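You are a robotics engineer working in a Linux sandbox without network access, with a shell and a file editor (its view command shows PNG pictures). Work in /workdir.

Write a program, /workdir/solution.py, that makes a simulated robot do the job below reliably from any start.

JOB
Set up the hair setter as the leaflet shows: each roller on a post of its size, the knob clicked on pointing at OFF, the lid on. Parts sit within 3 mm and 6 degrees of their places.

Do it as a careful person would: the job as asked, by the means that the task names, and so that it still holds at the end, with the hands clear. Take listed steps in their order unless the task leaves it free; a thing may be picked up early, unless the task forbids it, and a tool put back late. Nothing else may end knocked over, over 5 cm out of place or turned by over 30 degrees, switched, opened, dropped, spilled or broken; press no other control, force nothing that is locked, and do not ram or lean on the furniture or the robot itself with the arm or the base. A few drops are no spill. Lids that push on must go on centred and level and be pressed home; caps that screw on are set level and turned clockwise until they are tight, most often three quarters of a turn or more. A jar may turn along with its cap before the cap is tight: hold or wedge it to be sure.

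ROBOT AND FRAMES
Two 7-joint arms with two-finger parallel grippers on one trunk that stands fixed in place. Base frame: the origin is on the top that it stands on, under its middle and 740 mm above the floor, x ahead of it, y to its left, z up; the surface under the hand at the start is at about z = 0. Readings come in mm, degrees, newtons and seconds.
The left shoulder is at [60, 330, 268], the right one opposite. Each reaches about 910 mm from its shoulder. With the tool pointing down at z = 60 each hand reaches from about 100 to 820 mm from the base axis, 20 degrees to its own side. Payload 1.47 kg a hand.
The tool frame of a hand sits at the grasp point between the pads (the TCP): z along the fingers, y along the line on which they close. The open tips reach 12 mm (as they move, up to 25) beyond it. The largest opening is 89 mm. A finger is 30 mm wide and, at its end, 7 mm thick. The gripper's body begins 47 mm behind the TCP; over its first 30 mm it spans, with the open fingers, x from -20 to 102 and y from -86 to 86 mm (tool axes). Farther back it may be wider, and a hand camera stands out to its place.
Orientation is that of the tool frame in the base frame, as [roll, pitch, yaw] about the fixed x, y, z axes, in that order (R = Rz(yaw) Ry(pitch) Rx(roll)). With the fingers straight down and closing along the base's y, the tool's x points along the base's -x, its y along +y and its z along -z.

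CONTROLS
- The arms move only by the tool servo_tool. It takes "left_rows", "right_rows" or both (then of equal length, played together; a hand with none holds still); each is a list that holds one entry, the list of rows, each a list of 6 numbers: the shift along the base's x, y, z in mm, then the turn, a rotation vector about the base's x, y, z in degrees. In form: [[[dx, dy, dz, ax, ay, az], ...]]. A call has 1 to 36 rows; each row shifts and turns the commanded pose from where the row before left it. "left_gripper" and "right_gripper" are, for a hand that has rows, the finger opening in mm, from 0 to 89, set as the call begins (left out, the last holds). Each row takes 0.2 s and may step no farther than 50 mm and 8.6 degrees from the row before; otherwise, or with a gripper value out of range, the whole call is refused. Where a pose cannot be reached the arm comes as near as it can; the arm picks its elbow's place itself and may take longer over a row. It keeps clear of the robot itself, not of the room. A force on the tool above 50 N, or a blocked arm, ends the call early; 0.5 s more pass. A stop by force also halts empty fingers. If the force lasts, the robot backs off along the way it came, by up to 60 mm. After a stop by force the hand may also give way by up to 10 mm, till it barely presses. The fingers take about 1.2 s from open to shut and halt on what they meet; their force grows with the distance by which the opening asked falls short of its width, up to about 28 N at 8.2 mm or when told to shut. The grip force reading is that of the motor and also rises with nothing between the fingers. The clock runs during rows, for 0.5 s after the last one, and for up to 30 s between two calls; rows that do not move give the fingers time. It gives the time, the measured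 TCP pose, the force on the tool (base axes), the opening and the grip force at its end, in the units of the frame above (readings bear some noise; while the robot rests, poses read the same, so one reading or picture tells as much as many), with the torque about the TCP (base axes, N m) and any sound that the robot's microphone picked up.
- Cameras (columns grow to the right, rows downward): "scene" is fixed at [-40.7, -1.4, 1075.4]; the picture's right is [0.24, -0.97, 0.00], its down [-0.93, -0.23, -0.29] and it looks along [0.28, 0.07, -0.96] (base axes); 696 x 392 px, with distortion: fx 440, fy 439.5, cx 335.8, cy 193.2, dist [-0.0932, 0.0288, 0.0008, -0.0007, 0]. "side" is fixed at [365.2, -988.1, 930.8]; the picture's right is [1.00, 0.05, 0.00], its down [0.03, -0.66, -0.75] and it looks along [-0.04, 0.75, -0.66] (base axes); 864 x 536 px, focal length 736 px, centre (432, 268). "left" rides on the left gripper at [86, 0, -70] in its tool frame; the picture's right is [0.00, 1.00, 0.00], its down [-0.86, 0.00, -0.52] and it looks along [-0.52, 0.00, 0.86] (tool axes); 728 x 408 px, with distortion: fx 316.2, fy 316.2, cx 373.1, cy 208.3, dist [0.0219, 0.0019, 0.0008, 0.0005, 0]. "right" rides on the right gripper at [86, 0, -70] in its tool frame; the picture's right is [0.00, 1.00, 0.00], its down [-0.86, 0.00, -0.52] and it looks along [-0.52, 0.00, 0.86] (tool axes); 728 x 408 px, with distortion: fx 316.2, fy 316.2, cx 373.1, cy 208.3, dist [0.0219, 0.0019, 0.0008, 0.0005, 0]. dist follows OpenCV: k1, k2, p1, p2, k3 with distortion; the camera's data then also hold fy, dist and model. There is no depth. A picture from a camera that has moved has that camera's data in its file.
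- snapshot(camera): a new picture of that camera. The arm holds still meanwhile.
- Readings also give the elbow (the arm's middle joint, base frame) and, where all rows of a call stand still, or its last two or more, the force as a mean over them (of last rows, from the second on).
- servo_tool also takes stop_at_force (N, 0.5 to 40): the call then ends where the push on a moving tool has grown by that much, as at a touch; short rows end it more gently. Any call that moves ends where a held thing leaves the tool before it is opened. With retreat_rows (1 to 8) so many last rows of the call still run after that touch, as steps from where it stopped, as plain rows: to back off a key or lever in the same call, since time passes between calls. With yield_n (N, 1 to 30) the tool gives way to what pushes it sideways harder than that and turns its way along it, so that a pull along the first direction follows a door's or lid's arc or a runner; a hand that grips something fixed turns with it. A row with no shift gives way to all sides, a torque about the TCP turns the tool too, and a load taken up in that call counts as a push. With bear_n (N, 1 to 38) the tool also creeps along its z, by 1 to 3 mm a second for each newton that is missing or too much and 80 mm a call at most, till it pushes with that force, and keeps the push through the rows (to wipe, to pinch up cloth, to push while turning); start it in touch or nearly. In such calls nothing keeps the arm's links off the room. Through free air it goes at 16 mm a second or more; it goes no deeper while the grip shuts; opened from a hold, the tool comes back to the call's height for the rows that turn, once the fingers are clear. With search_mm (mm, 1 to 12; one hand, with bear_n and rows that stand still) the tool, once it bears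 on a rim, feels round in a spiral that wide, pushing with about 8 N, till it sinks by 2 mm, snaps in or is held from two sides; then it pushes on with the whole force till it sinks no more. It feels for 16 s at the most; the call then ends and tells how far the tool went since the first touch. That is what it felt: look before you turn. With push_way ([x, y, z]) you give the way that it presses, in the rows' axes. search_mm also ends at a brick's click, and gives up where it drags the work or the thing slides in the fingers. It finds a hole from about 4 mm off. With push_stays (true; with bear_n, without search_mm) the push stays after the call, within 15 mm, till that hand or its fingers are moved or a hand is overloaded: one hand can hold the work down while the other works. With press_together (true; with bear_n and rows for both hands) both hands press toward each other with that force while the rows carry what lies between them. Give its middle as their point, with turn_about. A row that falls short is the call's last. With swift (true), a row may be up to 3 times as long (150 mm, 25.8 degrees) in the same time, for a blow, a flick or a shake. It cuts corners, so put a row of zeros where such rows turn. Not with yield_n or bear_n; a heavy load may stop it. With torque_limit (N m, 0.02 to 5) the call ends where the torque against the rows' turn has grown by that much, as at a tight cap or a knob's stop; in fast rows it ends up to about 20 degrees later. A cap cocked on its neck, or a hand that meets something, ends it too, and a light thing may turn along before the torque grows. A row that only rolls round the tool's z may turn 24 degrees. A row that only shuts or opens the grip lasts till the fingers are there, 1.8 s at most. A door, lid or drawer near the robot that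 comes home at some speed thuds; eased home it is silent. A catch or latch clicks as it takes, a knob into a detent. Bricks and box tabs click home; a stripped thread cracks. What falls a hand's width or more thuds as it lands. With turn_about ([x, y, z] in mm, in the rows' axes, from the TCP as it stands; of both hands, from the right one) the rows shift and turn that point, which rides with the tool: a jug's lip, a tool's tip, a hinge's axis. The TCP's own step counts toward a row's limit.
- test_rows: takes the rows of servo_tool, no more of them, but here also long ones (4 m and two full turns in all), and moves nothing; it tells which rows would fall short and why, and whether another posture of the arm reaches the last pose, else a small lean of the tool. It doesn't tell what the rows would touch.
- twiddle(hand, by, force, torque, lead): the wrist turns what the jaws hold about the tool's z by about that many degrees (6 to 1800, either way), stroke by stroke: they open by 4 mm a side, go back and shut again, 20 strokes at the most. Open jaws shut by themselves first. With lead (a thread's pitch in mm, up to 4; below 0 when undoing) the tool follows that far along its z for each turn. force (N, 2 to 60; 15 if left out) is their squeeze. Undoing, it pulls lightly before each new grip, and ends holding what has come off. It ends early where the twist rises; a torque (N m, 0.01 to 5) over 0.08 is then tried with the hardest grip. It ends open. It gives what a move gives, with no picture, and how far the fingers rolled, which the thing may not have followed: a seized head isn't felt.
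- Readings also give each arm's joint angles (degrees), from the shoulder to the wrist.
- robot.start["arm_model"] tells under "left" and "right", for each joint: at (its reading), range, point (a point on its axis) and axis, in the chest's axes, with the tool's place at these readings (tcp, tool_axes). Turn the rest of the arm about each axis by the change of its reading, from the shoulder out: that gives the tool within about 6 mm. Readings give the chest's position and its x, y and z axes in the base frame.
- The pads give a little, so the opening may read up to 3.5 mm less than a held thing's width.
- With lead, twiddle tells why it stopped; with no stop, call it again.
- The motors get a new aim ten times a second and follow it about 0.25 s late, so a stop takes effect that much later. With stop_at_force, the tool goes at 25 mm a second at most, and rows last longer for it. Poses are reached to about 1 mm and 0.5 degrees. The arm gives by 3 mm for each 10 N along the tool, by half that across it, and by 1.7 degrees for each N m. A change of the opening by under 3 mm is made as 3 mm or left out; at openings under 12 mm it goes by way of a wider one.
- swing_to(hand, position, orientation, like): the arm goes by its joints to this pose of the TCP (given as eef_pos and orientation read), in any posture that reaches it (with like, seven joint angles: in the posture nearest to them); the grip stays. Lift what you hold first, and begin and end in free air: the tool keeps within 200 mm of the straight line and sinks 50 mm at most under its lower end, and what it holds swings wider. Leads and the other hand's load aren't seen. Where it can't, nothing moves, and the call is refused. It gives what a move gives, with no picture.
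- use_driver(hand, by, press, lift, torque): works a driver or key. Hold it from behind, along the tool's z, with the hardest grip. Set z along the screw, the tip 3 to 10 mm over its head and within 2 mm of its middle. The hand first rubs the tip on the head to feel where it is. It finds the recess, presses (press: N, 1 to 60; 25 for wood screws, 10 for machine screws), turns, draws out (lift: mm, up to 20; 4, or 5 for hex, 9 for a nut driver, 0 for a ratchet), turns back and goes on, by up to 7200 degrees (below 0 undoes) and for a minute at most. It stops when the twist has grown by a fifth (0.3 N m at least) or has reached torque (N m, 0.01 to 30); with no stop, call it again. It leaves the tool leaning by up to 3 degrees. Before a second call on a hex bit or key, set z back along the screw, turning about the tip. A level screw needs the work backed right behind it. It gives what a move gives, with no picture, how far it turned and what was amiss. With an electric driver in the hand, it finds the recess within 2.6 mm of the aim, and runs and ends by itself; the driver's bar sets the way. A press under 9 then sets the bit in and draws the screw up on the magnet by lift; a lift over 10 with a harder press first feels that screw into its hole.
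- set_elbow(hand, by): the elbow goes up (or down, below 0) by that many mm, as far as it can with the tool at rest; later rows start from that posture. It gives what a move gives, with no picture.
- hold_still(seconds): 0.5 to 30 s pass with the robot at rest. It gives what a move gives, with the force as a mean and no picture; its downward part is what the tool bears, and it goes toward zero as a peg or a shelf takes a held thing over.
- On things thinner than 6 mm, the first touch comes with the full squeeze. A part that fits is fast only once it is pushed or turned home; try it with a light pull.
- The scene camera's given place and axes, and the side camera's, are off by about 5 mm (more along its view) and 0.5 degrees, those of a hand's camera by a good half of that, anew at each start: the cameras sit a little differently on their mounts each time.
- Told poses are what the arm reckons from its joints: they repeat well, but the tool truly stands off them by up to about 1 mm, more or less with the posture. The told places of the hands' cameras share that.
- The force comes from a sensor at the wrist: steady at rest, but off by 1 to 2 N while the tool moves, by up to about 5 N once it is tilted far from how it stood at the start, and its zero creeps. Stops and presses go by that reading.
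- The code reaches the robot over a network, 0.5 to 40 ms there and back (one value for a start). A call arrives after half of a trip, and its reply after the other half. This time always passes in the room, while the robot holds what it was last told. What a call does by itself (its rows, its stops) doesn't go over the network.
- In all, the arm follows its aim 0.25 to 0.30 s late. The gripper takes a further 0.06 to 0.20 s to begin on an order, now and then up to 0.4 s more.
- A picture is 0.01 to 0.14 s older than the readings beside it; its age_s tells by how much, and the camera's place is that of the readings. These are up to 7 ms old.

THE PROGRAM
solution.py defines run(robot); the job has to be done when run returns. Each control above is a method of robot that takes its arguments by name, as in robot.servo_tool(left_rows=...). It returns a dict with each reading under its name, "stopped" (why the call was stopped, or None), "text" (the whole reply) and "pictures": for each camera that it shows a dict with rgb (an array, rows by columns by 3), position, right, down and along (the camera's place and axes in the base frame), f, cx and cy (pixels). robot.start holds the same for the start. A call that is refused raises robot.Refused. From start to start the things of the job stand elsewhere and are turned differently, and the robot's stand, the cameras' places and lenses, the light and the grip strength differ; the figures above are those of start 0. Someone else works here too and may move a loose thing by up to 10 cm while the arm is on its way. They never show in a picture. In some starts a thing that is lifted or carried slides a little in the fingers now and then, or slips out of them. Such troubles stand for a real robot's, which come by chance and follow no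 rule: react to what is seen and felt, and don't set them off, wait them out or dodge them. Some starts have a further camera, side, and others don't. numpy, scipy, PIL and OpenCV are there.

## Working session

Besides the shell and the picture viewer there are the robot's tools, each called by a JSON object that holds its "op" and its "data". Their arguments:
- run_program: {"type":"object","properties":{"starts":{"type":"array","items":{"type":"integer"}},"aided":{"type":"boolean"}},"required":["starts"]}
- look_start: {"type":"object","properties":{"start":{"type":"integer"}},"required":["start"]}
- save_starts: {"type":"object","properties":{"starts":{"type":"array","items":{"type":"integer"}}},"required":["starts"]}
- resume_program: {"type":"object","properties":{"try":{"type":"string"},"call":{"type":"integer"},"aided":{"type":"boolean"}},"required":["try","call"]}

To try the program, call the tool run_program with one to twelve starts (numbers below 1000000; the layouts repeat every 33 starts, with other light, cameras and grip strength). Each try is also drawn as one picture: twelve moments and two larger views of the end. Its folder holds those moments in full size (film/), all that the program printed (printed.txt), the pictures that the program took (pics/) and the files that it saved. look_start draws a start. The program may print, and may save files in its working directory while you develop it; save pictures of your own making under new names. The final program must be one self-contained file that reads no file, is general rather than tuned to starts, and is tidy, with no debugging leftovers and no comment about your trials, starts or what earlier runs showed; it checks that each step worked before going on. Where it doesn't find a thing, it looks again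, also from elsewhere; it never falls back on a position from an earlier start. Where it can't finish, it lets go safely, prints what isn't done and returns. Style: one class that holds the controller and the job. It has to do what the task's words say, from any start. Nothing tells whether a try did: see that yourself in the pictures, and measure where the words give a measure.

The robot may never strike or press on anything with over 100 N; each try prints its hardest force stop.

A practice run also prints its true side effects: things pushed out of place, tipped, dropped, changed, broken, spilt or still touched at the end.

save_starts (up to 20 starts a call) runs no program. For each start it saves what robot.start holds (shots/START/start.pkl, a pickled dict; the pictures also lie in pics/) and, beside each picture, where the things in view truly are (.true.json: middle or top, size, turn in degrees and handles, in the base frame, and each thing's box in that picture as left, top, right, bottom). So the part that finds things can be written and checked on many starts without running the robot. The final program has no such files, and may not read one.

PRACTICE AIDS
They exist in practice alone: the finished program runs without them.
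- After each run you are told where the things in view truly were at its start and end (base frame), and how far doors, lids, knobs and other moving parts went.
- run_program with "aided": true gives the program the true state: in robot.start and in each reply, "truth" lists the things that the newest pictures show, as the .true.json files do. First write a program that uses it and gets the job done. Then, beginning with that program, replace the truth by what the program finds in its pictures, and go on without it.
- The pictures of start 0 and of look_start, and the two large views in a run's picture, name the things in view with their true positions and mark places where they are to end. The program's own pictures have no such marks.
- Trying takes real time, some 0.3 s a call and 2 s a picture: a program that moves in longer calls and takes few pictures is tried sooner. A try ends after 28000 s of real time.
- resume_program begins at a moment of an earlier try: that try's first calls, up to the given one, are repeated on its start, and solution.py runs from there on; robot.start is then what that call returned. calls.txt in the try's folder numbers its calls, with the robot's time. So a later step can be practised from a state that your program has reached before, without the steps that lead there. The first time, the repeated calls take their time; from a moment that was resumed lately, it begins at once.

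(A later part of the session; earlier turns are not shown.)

```bash
cd /workdir && ls tmp/f?.txt && cat tmp/f0.txt tmp/f1.txt | cut -c1-220; awk 'length>120' src/*.py; cat build.sh; wc -l src/*.py
```

```text
tmp/f0.txt
tmp/f1.txt
tmp/f2.txt
0 cpu 31 swings 43 73s l l l l15 l l15 r15 r30 r l l l l30 l l r 
2 cpu 19 swings 43 78s l l r r r r r r r r r l r r r15 r 
4 cpu 27 swings 47 85s l l l l15 l l r l30 l l r l l l l r 
6 cpu 51 swings 49 89s l l l15 l15 l l15 l15 l30 l r r r30 l15 l l15 r 
8 cpu 32 swings 45 80s l l l l15 l r r l15 l l l l l l r15 r 
10 cpu 20 swings 38 73s l r r r r r r r r r r r15 r r r15 r 
12 cpu 31 swings 47 82s l l r l30 l l r15 l15 l l l l l l l15 r 
14 cpu 23 swings 47 83s l l l15 r30 r r r l l l l l r30 l r r 
16 cpu 24 swings 47 88s r l l l15 l r r l15 l l l l15 l15 l l r 
18 cpu 21 swings 44 74s l l r r15 r r l l15 l l l l l15 l l r 
20 cpu 27 swings 48 84s l r r15 l30 r r r15 r15 r r l l l15 l l r 
22 cpu 37 swings 41 73s l l r r15 r r r15 l15 l l l l30 r15 r r r 
24 cpu 25 swings 44 78s r r l r30 r r r r r r r r l15 l r r 
26 cpu 19 swings 42 77s l l l r r r l l l l l l15 l l l15 r 
28 cpu 23 swings 38 66s l r r r15 r r r15 r r r r r r r r30 r 
30 cpu 16 swings 40 73s l l l l15 l l l l l l l r r r r r 
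32 cpu 23 swings 47 92s l l l l15 l l r l15 l l r l30 l l r15 r 
1 cpu 32 swings 48 92s l l r l15 l l l15 l30 l l r r r15 r l r 
3 cpu 28 swings 48 88s l l r l30 l l l15 l30 l l r l r r l l 
5 cpu 20 swings 40 76s l l l l l l l l l l l l15 l30 r r l 
7 cpu 24 swings 41 71s l l r r r r r r15 r r r l r15 r r30 r 
9 cpu 31 swings 43 96s l l l l15 l l l r15 l l l l15 l15 l15 l15 l 
11 cpu 32 swings 48 81s l r l l15 l l r r15 r r r l15 l l l r 
13 cpu 24 swings 42 75s l l l15 r15 r r r l l l l l l30 l l r 
15 cpu 28 swings 46 86s l r r15 l l l l15 r15 r r r r15 l30 l l r 
17 cpu 20 swings 45 76s r r l r15 r l l l15 l l l l l15 l l r 
19 cpu 22 swings 42 82s l l l r30 r r r l l l l r r15 r r30 r 
21 cpu 22 swings 41 78s l l l l l l l15 l15 l l l l r15 r r l 
23 cpu 22 swings 41 80s l l l15 l30 l l r r r r r l l l r15 r 
25 cpu 22 swings 44 86s l l l l l l r l15 l l l r r30 r r r 
27 cpu 21 swings 44 75s l l l15 l15 l l l r r r r l l l l15 r 
29 cpu 27 swings 39 82s l l l l l l l l l l l l15 l15 l r30 r 
31 cpu 24 swings 44 87s l l r r30 r r l l l l l r r r r15 r 
#!/bin/bash
# build.sh [dev-tail files]: solution.py from the parts; core.py is the importable copy
cd /workdir; cat src/[a-z]_*.py > core.py; cat core.py "$@" > solution.py
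  262 src/a_geom.py
  118 src/b_things.py
  230 src/c_vision.py
  317 src/d_fit.py
  238 src/e_plan.py
  590 src/f_job.py
 1755 total
```

```bash
cd /workdir && ./build.sh && sed -n 1,620p solution.py
```

```text
"""Sets up the hair setter in the leaflet's order: large, medium and small rollers, knob, clip holder, lid.

Lengths are in mm and angles in degrees. A pose is a 4 x 4 matrix. A thing's frame lies in the middle of its
underside, with z up along its axis. The setter's frame lies on the table under the middle of its hot plate, with x
toward the knob's end and y toward the large posts.
"""
from itertools import product
from types import SimpleNamespace as Record

import cv2
import numpy as np
from scipy.spatial.transform import Rotation

# ---------------------------------------------------------------- geometry

UP = np.array([0., 0, 1])


def rot(axis, degrees):
    """Rotation matrices about 'x', 'y' or 'z'."""
    angle = np.radians(np.asarray(degrees, float))
    i, j = {'x': (1, 2), 'y': (2, 0), 'z': (0, 1)}[axis]
    m = np.broadcast_to(np.eye(3), angle.shape + (3, 3)).copy()
    m[..., i, i] = m[..., j, j] = np.cos(angle)
    m[..., j, i] = np.sin(angle)
    m[..., i, j] = -np.sin(angle)
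    return m


def make_pose(place=(0, 0, 0), axes=np.eye(3)):
    place = np.asarray(place, float)
    pose = np.zeros(np.broadcast_shapes(place.shape[:-1], axes.shape[:-2]) + (4, 4))
    pose[..., :3, :3], pose[..., :3, 3], pose[..., 3, 3] = axes, place, 1
    return pose


def shifted(pose, by):
    return make_pose(by) @ pose


def nudged(pose, step):
    """The pose after a shift and a turn about its origin (six numbers), both in the outer axes."""
    return make_pose(pose[:3, 3] + step[:3], Rotation.from_rotvec(step[3:], degrees=True).as_matrix() @ pose[:3, :3])


def carry(pose, points):
    """Points (n x 3) of the pose's frame, in the outer frame."""
    return np.asarray(points, float) @ np.swapaxes(pose[..., :3, :3], -1, -2) + pose[..., None, :3, 3]


def step_between(start, goal):
    """Shift and rotation vector, in the outer axes, that lead from one pose to another."""
    turn = Rotation.from_matrix(goal[..., :3, :3] @ np.swapaxes(start[..., :3, :3], -1, -2))
    return np.concatenate([goal[..., :3, 3] - start[..., :3, 3], turn.as_rotvec(degrees=True)], -1)


def axis_change(start, goal):
    """The least motion that brings one pose's origin and z axis onto those of another, nearby pose."""
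    turn = Rotation.from_rotvec(np.cross(start[:3, 2], goal[:3, 2])).as_matrix()
    return make_pose(goal[:3, 3], turn) @ make_pose(-start[:3, 3])


def length(vectors):
    return np.linalg.norm(vectors, axis=-1)


def unit(vectors):
    return vectors / np.maximum(length(vectors), 1e-9)[..., None]


def wrap(degrees, period=360):
    return (degrees + period / 2) % period - period / 2


def yaw_of(pose):
    return np.degrees(np.arctan2(pose[1, 0], pose[0, 0]))


def lean_of(pose):
    return float(np.degrees(np.arccos(np.clip(pose[2, 2], -1, 1))))


def levelled(pose):
    return make_pose(pose[:3, 3], rot('z', yaw_of(pose)))


def unrolled(pose):
    """A lying thing's pose, turned about its axis till x points down. Other poses stay as they are."""
    if abs(pose[2, 2]) > .9:
        return pose
    return pose @ make_pose(axes=rot('z', np.degrees(np.arctan2(-pose[2, 1], -pose[2, 0]))))


def circle(radius, z, count, x=0., y=0.):
    angle = np.arange(count) * 2 * np.pi / count
    return np.stack([x + radius * np.cos(angle), y + radius * np.sin(angle), np.full(count, float(z))], 1)


def solid(pose, x, y, z, radius=0.):
    """An upright prism in the pose's frame: the box with these ranges, widened all round by the radius."""
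    low, high = np.array([np.broadcast_to(v, 2) for v in (x, y, z)], float).T
    return Record(pose=pose @ make_pose((low + high) / 2), half=(high - low) / 2, radius=radius)


def distance(points, solids, limit=90.):
    """Signed distance from each point to the nearest solid, up to the limit."""
    flat = points.reshape(-1, 3)
    nearest = np.full(len(flat), limit)
    low, high = flat.min(0) - limit, flat.max(0) + limit
    for body in solids:
        axes, middle = body.pose[:3, :3], body.pose[:3, 3]
        extent = np.abs(axes) @ (body.half + [body.radius, body.radius, 0])
        if (middle + extent < low).any() or (middle - extent > high).any():
            continue
        x, y, z = (np.abs((flat - middle) @ axes) - body.half).T
        side = np.hypot(np.maximum(x, 0), np.maximum(y, 0)) + np.minimum(np.maximum(x, y), 0) - body.radius
        whole = np.hypot(np.maximum(side, 0), np.maximum(z, 0)) + np.minimum(np.maximum(side, z), 0)
        nearest = np.minimum(nearest, whole)
    return nearest.reshape(points.shape[:-1])


# ---------------------------------------------------------------- the robot's build

HANDS = ('left', 'right')
SIDE = {'left': 1, 'right': -1}
JOINT_LOW = np.array([-175., -116, -175, -3, -175, -95, -175])
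JOINT_HIGH = np.array([175., 118, 175, 181, 175, 178, 175])
LINKS = np.array([[0, 0, 0], [0, 0, 0], [0, 0, 293], [52.5, 0, 0], [-77.5, 0, 342.5], [0, 0, 0], [-76, 0, 97]])
FLANGE_TO_TOOL = make_pose([0, 0, 149.85], rot('z', 180))
DOWN = rot('x', 180)

# Spheres round the right arm (the left is its mirror image): link, x, y, z, radius.
ARM_SPHERES = np.array([
    (0, 0, 0, -60, 50), (0, 0, 0, 0, 55), (0, 0, 70, 0, 56),
    (1, 0, 72, 55, 54), (1, 0, 70, 112, 56), (1, 0, 10, 108, 52), (1, 0, 0, 165, 48),
    (2, 0, 0, -80, 48), (2, 25, 12, -35, 52), (2, 52, 20, 0, 50), (2, 52, -25, 0, 48), (2, 52, -68, 0, 50),
    (3, -40, -75, 38, 44), (3, -77, -62, 78, 50), (3, -77, -5, 85, 52), (3, -77, 0, 135, 48), (3, -77, 0, 180, 48),
    (4, 0, -35, -125, 42), (4, 0, -62, -80, 36), (4, 0, -60, -35, 38), (4, 0, -50, 0, 44),
    (5, 0, 10, 0, 48), (5, -38, 0, 10, 48), (5, -76, 0, -10, 46), (5, -76, 0, 35, 44), (5, -76, 0, 80, 46)], float)
ARM_LINK = ARM_SPHERES[:, 0].astype(int)

# What is fixed: the top under the robot, the arms' columns with their feet, and the mast with its foot,
# bracket and head.
SURFACE = [solid(np.eye(4), (-2000, 2000), (-2000, 2000), (-100, 0))]
COLUMNS = [solid(np.eye(4), 60, y, z, radius) for y in (330, -330) for z, radius in (((0, 12), 64), ((0, 230), 48))]
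TRUNK = COLUMNS + [
    solid(np.eye(4), -10, 0, (0, 50), 48), solid(np.eye(4), (-120, 73), (-27, 27), (84, 105)),
    solid(np.eye(4), -8, 0, (0, 90), 38), solid(make_pose([-4, 0, 104], rot('y', -11)), 0, 0, (0, 660), 20),
    solid(np.eye(4), (-210, -60), (-110, 110), (670, 870))]


def other_hand(hand):
    return HANDS[hand == 'left']


def shoulder(hand):
    return np.array([60., 330 * SIDE[hand], 268])


def joint_signs(hand):
    """Turns readings into angles about +z and +y of each link, and back."""
    return np.where(np.arange(7) % 2, 1., -SIDE[hand])


def link_poses(hand, joints):
    """Poses of the seven links and of the tool."""
    joints = np.asarray(joints, float)
    pose, poses = make_pose(shoulder(hand)), []
    for k in range(7):
        pose = pose @ make_pose(LINKS[k], rot('zy'[k % 2], joints[..., k]))
        poses.append(pose)
    return np.stack(poses + [pose @ FLANGE_TO_TOOL], -3)


def postures(hand, tool):
    """Elbow-up joint angles that reach a tool pose, and how far each swings the elbow aside, the least first."""
    upper, fore = LINKS[2] + LINKS[3], LINKS[4]
    q7 = np.arange(-170., 171)
    link6 = tool @ np.linalg.inv(make_pose(LINKS[6], rot('z', q7)) @ FLANGE_TO_TOOL)
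    wrist = link6[:, :3, 3] - shoulder(hand)
    bend = (length(wrist) ** 2 - upper @ upper - fore @ fore) / (2 * length(upper) * length(fore))
    q4 = np.degrees(np.arccos(np.clip(bend, -.99, .99)) + np.arctan2(upper[0], upper[2]) - np.arctan2(fore[0], fore[2]))
    elbow_turn = rot('y', q4)
    span = unit(upper + elbow_turn @ fore)
    hinge = np.broadcast_to([0., 1, 0], span.shape)
    triangle = np.stack([span, hinge, np.cross(span, hinge)], -1)
    forearm = np.einsum('nij,ni->nj', triangle, elbow_turn[:, :, 2])
    # The arm's triangle turns about the line from shoulder to wrist till the forearm is square to the wrist's hinge.
    line, wrist_hinge = unit(wrist), link6[:, :3, 1]
    along = (wrist_hinge * line).sum(1)
    across = wrist_hinge - along[:, None] * line
    cos = -forearm[:, 0] * along / (forearm[:, 2] * np.maximum(length(across), 1e-9))
    sideways = np.cross(line, unit(across))
    sin = np.sqrt(np.clip(1 - cos ** 2, 0, 1)) * np.sign(sideways[:, 2])
    outward = cos[:, None] * unit(across) + sin[:, None] * sideways
    link3 = np.stack([line, np.cross(outward, line), outward], -1) @ triangle.transpose(0, 2, 1)
    rest = (link3 @ elbow_turn).transpose(0, 2, 1) @ link6[:, :3, :3]
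    way = np.where(link3[:, 2, 0] < 0, 1, -1)
    q1, q2, q3, q5, q6 = np.degrees([
        np.arctan2(way * link3[:, 1, 2], way * link3[:, 0, 2]), way * np.arccos(np.clip(link3[:, 2, 2], -1, 1)),
        np.arctan2(way * link3[:, 2, 1], -way * link3[:, 2, 0]), np.arctan2(-rest[:, 0, 1], rest[:, 1, 1]),
        np.arctan2(-rest[:, 2, 0], rest[:, 2, 2])])
    joints = np.stack([q1, q2, q3, q4, q5, q6, q7], 1)
    aside = np.degrees(np.arccos(np.clip(outward[:, 2] / np.maximum(length(line[:, :2]), 1e-9), -1, 1)))
    good = (np.abs(bend) < .97) & (np.abs(cos) < 1) & (aside < 65) & (np.abs(q5) < 110) & (q6 > 12) & in_range(joints)
    kept = []
    for k in sorted(np.flatnonzero(good), key=lambda k: aside[k]):
        if all(abs(q7[k] - q7[other]) > 11 for other in kept):
            kept.append(k)
    return joints[kept[:9]], aside[kept[:9]]


def in_range(joints, margin=4):
    return ((joints > JOINT_LOW + margin) & (joints < JOINT_HIGH - margin)).all(-1)


def follow(hand, joints, tools):
    """The postures that lead from each of these postures along the tool poses, and whether they keep up."""
    trail, kept_up = [], True
    for tool in tools:
        for _ in range(3):
            links = link_poses(hand, joints)
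            axes = np.stack([links[:, k, :3, 2 - k % 2] for k in range(7)], 1)
            lever = links[:, 7:, :3, 3] - links[:, :7, :3, 3]
            jacobian = np.concatenate([np.radians(np.cross(axes, lever)), axes], -1)
            error = step_between(links[:, 7], tool)
            gram = jacobian.transpose(0, 2, 1) @ jacobian + 1e-3 * np.eye(6)
            joints = joints + (jacobian @ np.linalg.solve(gram, error[..., None]))[..., 0]
        kept_up = kept_up & (length(error) < .5) & in_range(joints, 2.5) & (joints[:, 3] > 35)
        trail.append(joints)
    return np.stack(trail, 1), kept_up


def tip_reach(opening):
    """How far the finger tips stand out beyond the TCP."""
    return np.sqrt(55 ** 2 - (opening / 2 - 9) ** 2) - 30


def hand_spheres(opening):
    """Spheres (x, y, z, radius) round the fingers, the gripper's body and the camera, in the tool's frame."""
    tip, half = tip_reach(opening), opening / 2
    finger = [(x, half + 3.5, tip - z, 4) for x in (-11.5, -4, 4, 11.5) for z in (4, 11, 19, 28, 38)]
    finger += [(x, half + 9, tip - z, 5.5) for x in (-5, 5) for z in (16, 24, 33, 44)]
    finger += [(0, half + y, tip - z, radius) for y, z, radius in ((8, 52, 15), (24, 62, 13), (38, 73, 13))]
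    body = [(x, y, -62, 20) for x in (-6, 16) for y in (-35, -12, 12, 35)]
    body += [(3, y, z, 44) for y in (-16, 16) for z in (-97, -135)]
    body += [(-43, 0, -101, 30), (92, 0, -82, 25), (58, 0, -108, 16)]
    return np.array(finger + [(x, -y, z, radius) for x, y, z, radius in finger] + body)


def arm_spheres(hand, links):
    """Middles of the spheres round an arm whose links have these poses."""
    local = ARM_SPHERES[:, None, 1:4] * [1, -SIDE[hand], 1]
    return carry(links[..., ARM_LINK, :, :], local)[..., 0, :]


def gap_between(middles, radii, other_middles, other_radii):
    """The least gap between two sets of spheres."""
    gaps = length(middles[..., :, None, :] - other_middles[..., None, :, :]) - radii[:, None] - other_radii
    return gaps.min((-1, -2))


# ---------------------------------------------------------------- the hair setter's build

DECK, RIM, RING_TOP, SHAFT_TOP, POST_TOP = 42., 49., 51., 54., 92.
BODY_LOW, BODY_HIGH, ROUNDING = (-103.5, -86., 3.), (178.5, 86., DECK), 8.
PLATE_HALF, RIM_HALF, WALL = (91.9, 67.9), (99.6, 75.7), 2.4
POST_COLUMNS = (-69., -23., 23., 69.)
SHAFT, DIAL_RADIUS = (139., -40.), 23.
RING, RING_RADII = (139., 40.), (25.7, 29.)
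LID_HALF, LID_TOP = (97., 73.), 71.7
ROLLERS = ('large', 'medium', 'small')
ORDER = ROLLERS + ('knob', 'holder', 'lid')

# radius and height: of the round part that is gripped; depth: how far the finger tips go below its top;
# seat, entry: heights of its underside when it is home, and where it first meets its place;
# period: the turn after which it looks the same (a roller does after any).
PARTS = {
    'large': Record(count=4, colour='purple', radius=16., height=62., depth=20, seat=DECK, entry=POST_TOP,
                    period=1, row=44., post=9.5, post_flat=7.2),
    'medium': Record(count=4, colour='pink', radius=13., height=62., depth=20, seat=DECK, entry=POST_TOP,
                     period=1, row=-3., post=7., post_flat=4.9),
    'small': Record(count=4, colour='teal', radius=10.5, height=62., depth=20, seat=DECK, entry=POST_TOP,
                    period=1, row=-45., post=5., post_flat=2.6),
    'knob': Record(count=1, colour='brown', radius=15., height=18., depth=13, seat=DECK + 2, entry=SHAFT_TOP,
                   period=360),
    'holder': Record(count=1, colour='yellow', radius=25., height=42., depth=20, seat=DECK, entry=RING_TOP, period=360),
    'lid': Record(count=1, colour='brown', radius=14., height=95., depth=18, seat=DECK, entry=RIM, period=180)}

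# Bright stripes that tell how a thing is turned, the knob's pointer and the tops of the clips: their height, their
# width, and x, y and direction of each.
STRIPES = {'knob': (18.3, 3.5, [(8, 0, 0)]),
           'holder': (40, 1.7, [(-.6, -14.7, 14), (2.2, -10.8, -14), (-2.6, -7, 16), (-1.8, -3.4, -13), (2.2, -.1, 12),
                                (-2, 3.6, -11), (-2, 7, 11), (2.4, 10.8, -7), (-1, 14.3, 6)])}


def places(kind):
    """Where things of this kind belong, in the setter's frame. The knob's x axis is its pointer."""
    part = PARTS[kind]
    if kind in ROLLERS:
        return [make_pose([x, part.row, part.seat]) for x in POST_COLUMNS]
    middle = {'knob': SHAFT, 'holder': RING, 'lid': (0, 0)}[kind]
    return [make_pose([*middle, part.seat], rot('z', 90 if kind == 'knob' else 0))]


def middle_of(thing):
    return carry(thing.pose, [UP * PARTS[thing.kind].height / 2])[0]


def flipped(kind):
    """The pose, in a thing's own frame, at which it fills the same room with its ends swapped."""
    return make_pose(UP * PARTS[kind].height, DOWN)


def leaning_pose(kind, middle, lean, yaw):
    """The pose of a thing that leans so far toward the yaw. If its middle has no z, it rests on the table."""
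    part = PARTS[kind]
    middle = [*middle, part.radius if lean == 90 else part.height / 2][:3]
    return make_pose(middle, rot('z', yaw) @ rot('y', lean)) @ make_pose(-UP * part.height / 2)


def setter_solids(pose):
    x, y = RIM_HALF
    solids = [solid(pose, (-96, 173), (-78, 78), (0, DECK), 8), solid(pose, *SHAFT, (0, SHAFT_TOP), 3),
              solid(pose, *RING, (0, RING_TOP - 2), RING_RADII[1])]
    solids += [solid(pose, (s * x, s * (x + 3))[::s], (-y - 3, y + 3), (0, RIM)) for s in (1, -1)]
    solids += [solid(pose, (-x, x), (s * y, s * (y + 3))[::s], (0, RIM)) for s in (1, -1)]
    return solids + [solid(pose, column, PARTS[kind].row, (0, POST_TOP - 1), PARTS[kind].post)
                     for kind in ROLLERS for column in POST_COLUMNS]


def plate_solid(pose):
    """The brown plate with its posts."""
    return solid(pose, (-PLATE_HALF[0], PLATE_HALF[0]), (-PLATE_HALF[1], PLATE_HALF[1]), (DECK, POST_TOP))


def thing_solids(thing):
    part = PARTS[thing.kind]
    solids = [solid(thing.pose, 0, 0, (0, part.height), part.radius)]
    if thing.kind == 'lid':
        solids.append(solid(thing.pose, (-LID_HALF[0], LID_HALF[0]), (-LID_HALF[1], LID_HALF[1]), (0, LID_TOP)))
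    return solids


def finger_solids(tool, opening):
    tip, half = tip_reach(opening) - 1, opening / 2
    return [solid(tool, (-x, x), (s * (half + .5), s * (half + y))[::s], (tip - 55, tip - z))
            for s in (1, -1) for x, y, z in ((16, 7.5, 0), (9, 14.5, 10))]


def thing_outline(kind):
    part = PARTS[kind]
    if kind == 'lid':
        return np.concatenate([rectangle(*LID_HALF, z, 16, 0)[0] for z in (0, LID_TOP / 2, LID_TOP)])
    return np.concatenate([circle(part.radius, z, 10) for z in (0, part.height / 2, part.height)])


def rectangle(half_x, half_y, z, spacing, inset=3):
    """Points along a rectangle's sides, and their outward normals."""
    points, normals = [], []
    for turn, (out, along) in zip((0, 90, 180, 270), ((half_x, half_y), (half_y, half_x)) * 2):
        run = np.linspace(inset - along, along - inset, int(2 * along / spacing) + 1)
        points.append(np.stack([np.full_like(run, out), run, np.full_like(run, z)], 1) @ rot('z', turn).T)
        normals.append(np.tile(rot('z', turn)[:, 0], (len(run), 1)))
    return np.concatenate(points), np.concatenate(normals)


def leaflet_solids(pose):
    """The leaflet's frame lies in the middle of its lower edge, with x toward its back."""
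    return [solid(pose @ make_pose([-8, 0, 0], rot('y', 29)), (0, 50), (-222, 222), (0, 318)),
            solid(pose, (120, 200), (-222, 222), (0, 220))]


def wall_solids(table):
    """Walls stand behind the table and to its left."""
    depth, width, _ = table.half
    return [solid(table.pose, (depth, depth + 200), (-2000, 2000), (0, 1500)),
            solid(table.pose, (-2000, 2000), (width + 40, width + 200), (0, 1500))]


# ---------------------------------------------------------------- pictures

# Hues as log(red / green) and log(blue / green), less those of the table top.
HUES = {'purple': (.40, .62), 'pink': (.54, .30), 'teal': (-.55, .15), 'yellow': (.24, -.32), 'brown': (.33, -.01)}
MAP_X, MAP_Y = (-100, 900), (-1050, 1050)


def camera_pose(picture):
    axes = np.array([picture[way] for way in ('right', 'down', 'along')], float).T
    return make_pose(picture['position'], Rotation.from_matrix(axes).as_matrix())


def make_view(picture):
    """A picture with its camera's data. Its layers are the two hues and the log of the brightness."""
    red, green, blue = cv2.split(np.log(cv2.GaussianBlur(picture['rgb'].astype(np.float32), (0, 0), .6) + 4))
    lens = np.array([[picture['f'], 0, picture['cx']], [0, picture.get('fy', picture['f']), picture['cy']], [0, 0, 1]])
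    return Record(pose=camera_pose(picture), lens=lens, distortion=np.array(picture.get('dist', np.zeros(5)), float),
                  layers=cv2.merge([red - green, blue - green, (red + green + blue) / 3]),
                  free=np.ones(red.shape, np.float32))


def project(view, points, pose=None):
    """Pixels of points; those that lie far outside the camera's field get a pixel far outside the picture."""
    pose = view.pose if pose is None else pose
    local = (points - pose[:3, 3]) @ pose[:3, :3]
    x, y = np.moveaxis(local[..., :2] / np.maximum(local[..., 2:], 1e-3), -1, 0)
    k1, k2, p1, p2, k3 = view.distortion
    r = np.minimum(x * x + y * y, 4)
    gain = 1 + r * (k1 + r * (k2 + r * k3))
    bent = np.stack([x * gain + 2 * p1 * x * y + p2 * (r + 2 * x * x),
                     y * gain + 2 * p2 * x * y + p1 * (r + 2 * y * y)], -1)
    return np.where(r[..., None] < 4, bent * view.lens.diagonal()[:2] + view.lens[:2, 2], -9999)


def sample(image, pixels):
    """The image's values at pixels (an array whose last axis holds column and row); zero outside it."""
    grid = pixels.astype(np.float32).reshape(-1, pixels.shape[-2], 2)
    return cv2.remap(image, grid, None, cv2.INTER_LINEAR).reshape(pixels.shape[:-1] + image.shape[2:])


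def hide(view, points):
    """Marks what the points' hull covers as not to be trusted."""
    pixels = project(view, points)
    pixels = pixels[pixels[:, 0] > -9999].round().astype(np.int32)
    if len(pixels) > 2:
        cv2.fillConvexPoly(view.free, cv2.convexHull(pixels), 0)


def hide_spheres(view, middles, radii):
    for middle, radius in zip(middles, radii):
        sight = middle - view.pose[:3, 3]
        if length(sight) > 1.3 * radius:
            first = unit(np.cross(sight, view.pose[:3, 0]))
            ring = circle(radius / np.sqrt(1 - (radius / length(sight)) ** 2), 0, 16)
            hide(view, middle + ring @ np.array([first, np.cross(unit(sight), first), UP]))


def without(view, solids, margin):
    """A copy of the view in which the solids, grown by the margin, are hidden."""
    view = Record(**{**vars(view), 'free': view.free.copy()})
    for body in solids:
        corners = np.array(list(product((-1, 1), np.linspace(-1, 1, 5), np.linspace(-1, 1, 9))))
        hide(view, carry(body.pose, (corners[:, None] * (body.half + margin * UP)
                                     + circle(body.radius + margin, 0, 12)).reshape(-1, 3)))
    return view


def unmasked(view):
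    return Record(**{**vars(view), 'free': np.ones_like(view.free)})


def ramp(value, low, high):
    return np.clip((value - low) / (high - low), 0, 1).astype(np.float32)


def table_tone(view):
    """The layers' values on the table top: the commonest hue between the arms."""
    pixels = project(view, ground((60, 460), (-390, 390), 8, 0))
    tones = sample(cv2.blur(view.layers, (3, 3)), pixels)[sample(view.free, pixels) > .99]
    if len(tones) < 300:
        raise RuntimeError('the table is not to be seen')
    alike = length(tones[::20, None, :2] - tones[:, :2]) < .03
    return np.median(tones[alike[alike.sum(1).argmax()]], 0)


def sort_colours(view, tone):
    """Sets, for each colour, how much each pixel looks like it (0 to 1)."""
    smooth = cv2.GaussianBlur(view.layers, (0, 0), 1)
    table = (length(smooth[..., :2] - tone[:2]) < .045) & (view.free > 0)
    if table.mean() > .04:
        tone = np.median(smooth[table], 0)
    view.layers = view.layers - tone.astype(np.float32)
    hue, light = view.layers[..., :2], view.layers[..., 2]
    green = np.exp(light - hue.sum(-1) / 3)
    red, blue = green * np.exp(np.moveaxis(hue, -1, 0))
    view.channels = cv2.merge([red - green, blue - green, (red + green + blue) / 3])
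    view.colours = {}
    for name, typical in HUES.items():
        way = unit(np.array(typical))
        along, off = hue @ way, np.abs(hue @ [-way[1], way[0]])
        view.colours[name] = ramp(along / np.hypot(*typical), .4, .65) * ramp(np.arctan2(off, along), .36, .2)
    view.colours['brown'] *= ramp(light, .3, .05)
    soft = smooth[..., :2] - tone[:2]
    view.colours['table'] = ramp(length(soft), .15, .1) * ramp(soft[..., 0], .085, .05)
    view.colours['tint'] = ramp(length(soft - (.08, .035)), .075, .05) * ramp(light, .4, .25)
    view.colours['dull'] = ramp(hue[..., 0], .1, .17) * ramp(np.abs(hue[..., 1] - .03), .2, .13)
    view.colours['cream'] = ramp(length(soft - (.15, .03)), .09, .05) * ramp(light, -.2, .1)
    view.colours['white'] = ramp(length(soft - (.13, .11)), .09, .05) * ramp(light, -.1, .2)


def ground(xs, ys, cell, z):
    """A level grid of points."""
    x, y = np.meshgrid(np.arange(*xs, cell), np.arange(*ys, cell), indexing='ij')
    return np.stack([x, y, np.full(x.shape, float(z))], -1)


def colour_map(views, points, colours):
    """How much of each colour the views show at these points, and how many views show them."""
    total, seen = 0, 0
    for view in views:
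        pixels = project(view, points)
        free = sample(view.free, pixels)
        total = total + np.stack([sample(view.colours[name], pixels) * free for name in colours])
        seen = seen + free
    return total / np.maximum(seen, 1e-3), seen


def best_match(views, table, z, colours, pattern, reach, yaws, cell=5):
    """The level pose on the table at which a pattern of weights for the colours fits best, and how well (0 to 1)."""
    points = ground(MAP_X, MAP_Y, cell, z)
    maps, _ = colour_map(views, points, colours)
    inside = on_top(table, points, 40)
    patch = ground((-reach, reach + 1), (-reach, reach + 1), cell, 0)
    best, best_score = None, -np.inf
    for yaw in yaws:
        x, y, _ = np.moveaxis(patch @ rot('z', yaw), -1, 0)
        weights = np.array(pattern(x, y), np.float32)
        score = inside * sum(cv2.filter2D(layer, -1, weight, borderType=cv2.BORDER_CONSTANT)
                             for layer, weight in zip(maps, weights)) / weights.max(0).sum()
        if score.max() > best_score:
            at = np.unravel_index(score.argmax(), score.shape)
            best, best_score = make_pose(points[at] * [1, 1, 0], rot('z', yaw)), score.max()
    return best, best_score


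def on_top(table, points, margin):
    """Whether the points lie over the table, so far from its edge."""
    return (np.abs(carry(np.linalg.inv(table.pose), points)[..., :2]) < table.half[:2] - margin).all(-1)


def find_setter(views, table):
    def pattern(x, y):
        plate = (np.abs(x) < PLATE_HALF[0]) & (np.abs(y) < PLATE_HALF[1])
        body = (np.abs(x - 38) < 141) & (np.abs(y) < 85)
        around = (np.abs(x - 38) < 156) & (np.abs(y) < 100) & ~body
        deck = body & ~plate
        return .4 * plate - .6 * deck, 1. * deck - .7 * plate - .7 * around, .7 * around - body
    return best_match(views, table, DECK, ('brown', 'cream', 'table'), pattern, 220, np.arange(0, 360, 3))[0]


def find_leaflet(views, table):
    """The leaflet's solids; none if it isn't seen."""
    def pattern(x, y):
        sheet = (x > 0) & (x < 25) & (np.abs(y) < 210)
        around = (x > -25) & (x < 15) & (np.abs(y) < 245) & ~sheet
        return 1. * sheet - around, .5 * around - sheet
    pose, score = best_match(views, table, 0, ('white', 'table'), pattern, 250, np.arange(-40, 41, 1.5))
    return leaflet_solids(pose) if score > .4 else []


def find_table(views):
    """The table top as a solid."""
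    points = ground(MAP_X, MAP_Y, 5, 0)
    shown = np.max([colour_map([view], points, ('table',))[0][0] for view in views], 0)
    top = cv2.morphologyEx((cv2.blur(shown, (3, 3)) > .7).astype(np.uint8), cv2.MORPH_OPEN, np.ones((5, 5)))
    _, labels, stats, _ = cv2.connectedComponentsWithStats(top)
    cells = points[(labels > 0) & (stats[labels, cv2.CC_STAT_AREA] > 2000)]
    boxes = [(np.percentile(cells @ rot('z', yaw), (.2, 99.8), axis=0), yaw) for yaw in np.arange(-25, 25, .5)]
    box, yaw = min(boxes, key=lambda entry: np.ptp(entry[0][:, 0]) * np.ptp(entry[0][:, 1]))
    return solid(make_pose(axes=rot('z', yaw)), box[:, 0], box[:, 1], (-50, 0))


def far_colour(kind):
    """From afar, a small brown thing shows only as dull."""
    return {'brown': 'dull'}.get(PARTS[kind].colour, PARTS[kind].colour)


def find_standing(views, kind, table, solids, count):
    """The poses of up to so many upright things of a kind on the table, beside the solids."""
    if not count:
        return []
    part, cell = PARTS[kind], 4
    heights = np.linspace(LID_TOP + 4 if kind == 'lid' else 4, part.height - 2, 4)
    (own, bare, tint), seen = (np.mean(layers, 0) for layers in zip(*[
        colour_map(views, ground(MAP_X, MAP_Y, cell, z), (far_colour(kind), 'table', 'tint')) for z in heights]))
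    far = length(ground((-68, 69), (-68, 69), cell, 0))

    def mean(layer, inner, outer):
        weights = ramp(far, inner - 3, inner) * ramp(far, outer + 2, outer - 2)
        return cv2.filter2D(layer, -1, weights / weights.sum())
    score = mean(own - bare, 0, part.radius) - .7 * mean(own, part.radius + 8, part.radius + 16)
    if kind == 'lid':
        score = .7 * score + .5 * mean(tint, 25, 66)
    points = ground(MAP_X, MAP_Y, cell, 0)
    score[~on_top(table, points, 5) | (seen < .5) | (distance(points + 20 * UP, solids[:1]) < 0)] = -1
    found = []
    while len(found) < count and score.max() > (.2 if kind == 'holder' else .4):
        point = points[np.unravel_index(score.argmax(), score.shape)]
        found.append(make_pose(point))
        score[length(points - point) < 2 * part.radius + 4] = -1
    return found


def colour_spot(views, kind, table, near=None):
    """The spot over the table, or near a point, at which the views agree best on a kind's colour; or None."""
    xs, ys = (MAP_X, MAP_Y) if near is None else near[:2, None] + (-90, 90)
    colour = far_colour(kind) if near is None else PARTS[kind].colour
    points = np.stack([ground(xs, ys, 4, z) for z in range(6, 125, 9)])
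    votes = []
    for layer in points:
        (own, bare), seen = colour_map(views, layer, (colour, 'table'))
        votes.append(cv2.GaussianBlur((1.3 * own - .7 * bare - .3) * seen, (0, 0), 1.2))
    votes = np.array(votes) * on_top(table, points, 0) * (1 - points[..., 2] / 600)
    if votes.max() < .5:
        return None
    peak = points[np.unravel_index(votes.argmax(), votes.shape)]
    near = (length(points - peak) < max(PARTS[kind].height - 10, 30)) & (votes > .6 * votes.max())
    return points[near].mean(0)


# ---------------------------------------------------------------- fitting shapes to edges
#
# An edge point is a row of twelve numbers: its place, the way along the edge, the way out of the shape, and the
# weights of a view's three channels whose sum drops by about 1 on that way out. A shape is a function that gives
# edge points, in its own frame, for a view and for the place of that view's eye.

ANY_CHANGE = (0, 0, 0)
RESTING, ANYHOW = (2, 2, .05, .05, .05, 4), (5, 5, 5, 10, 10, 10)
```

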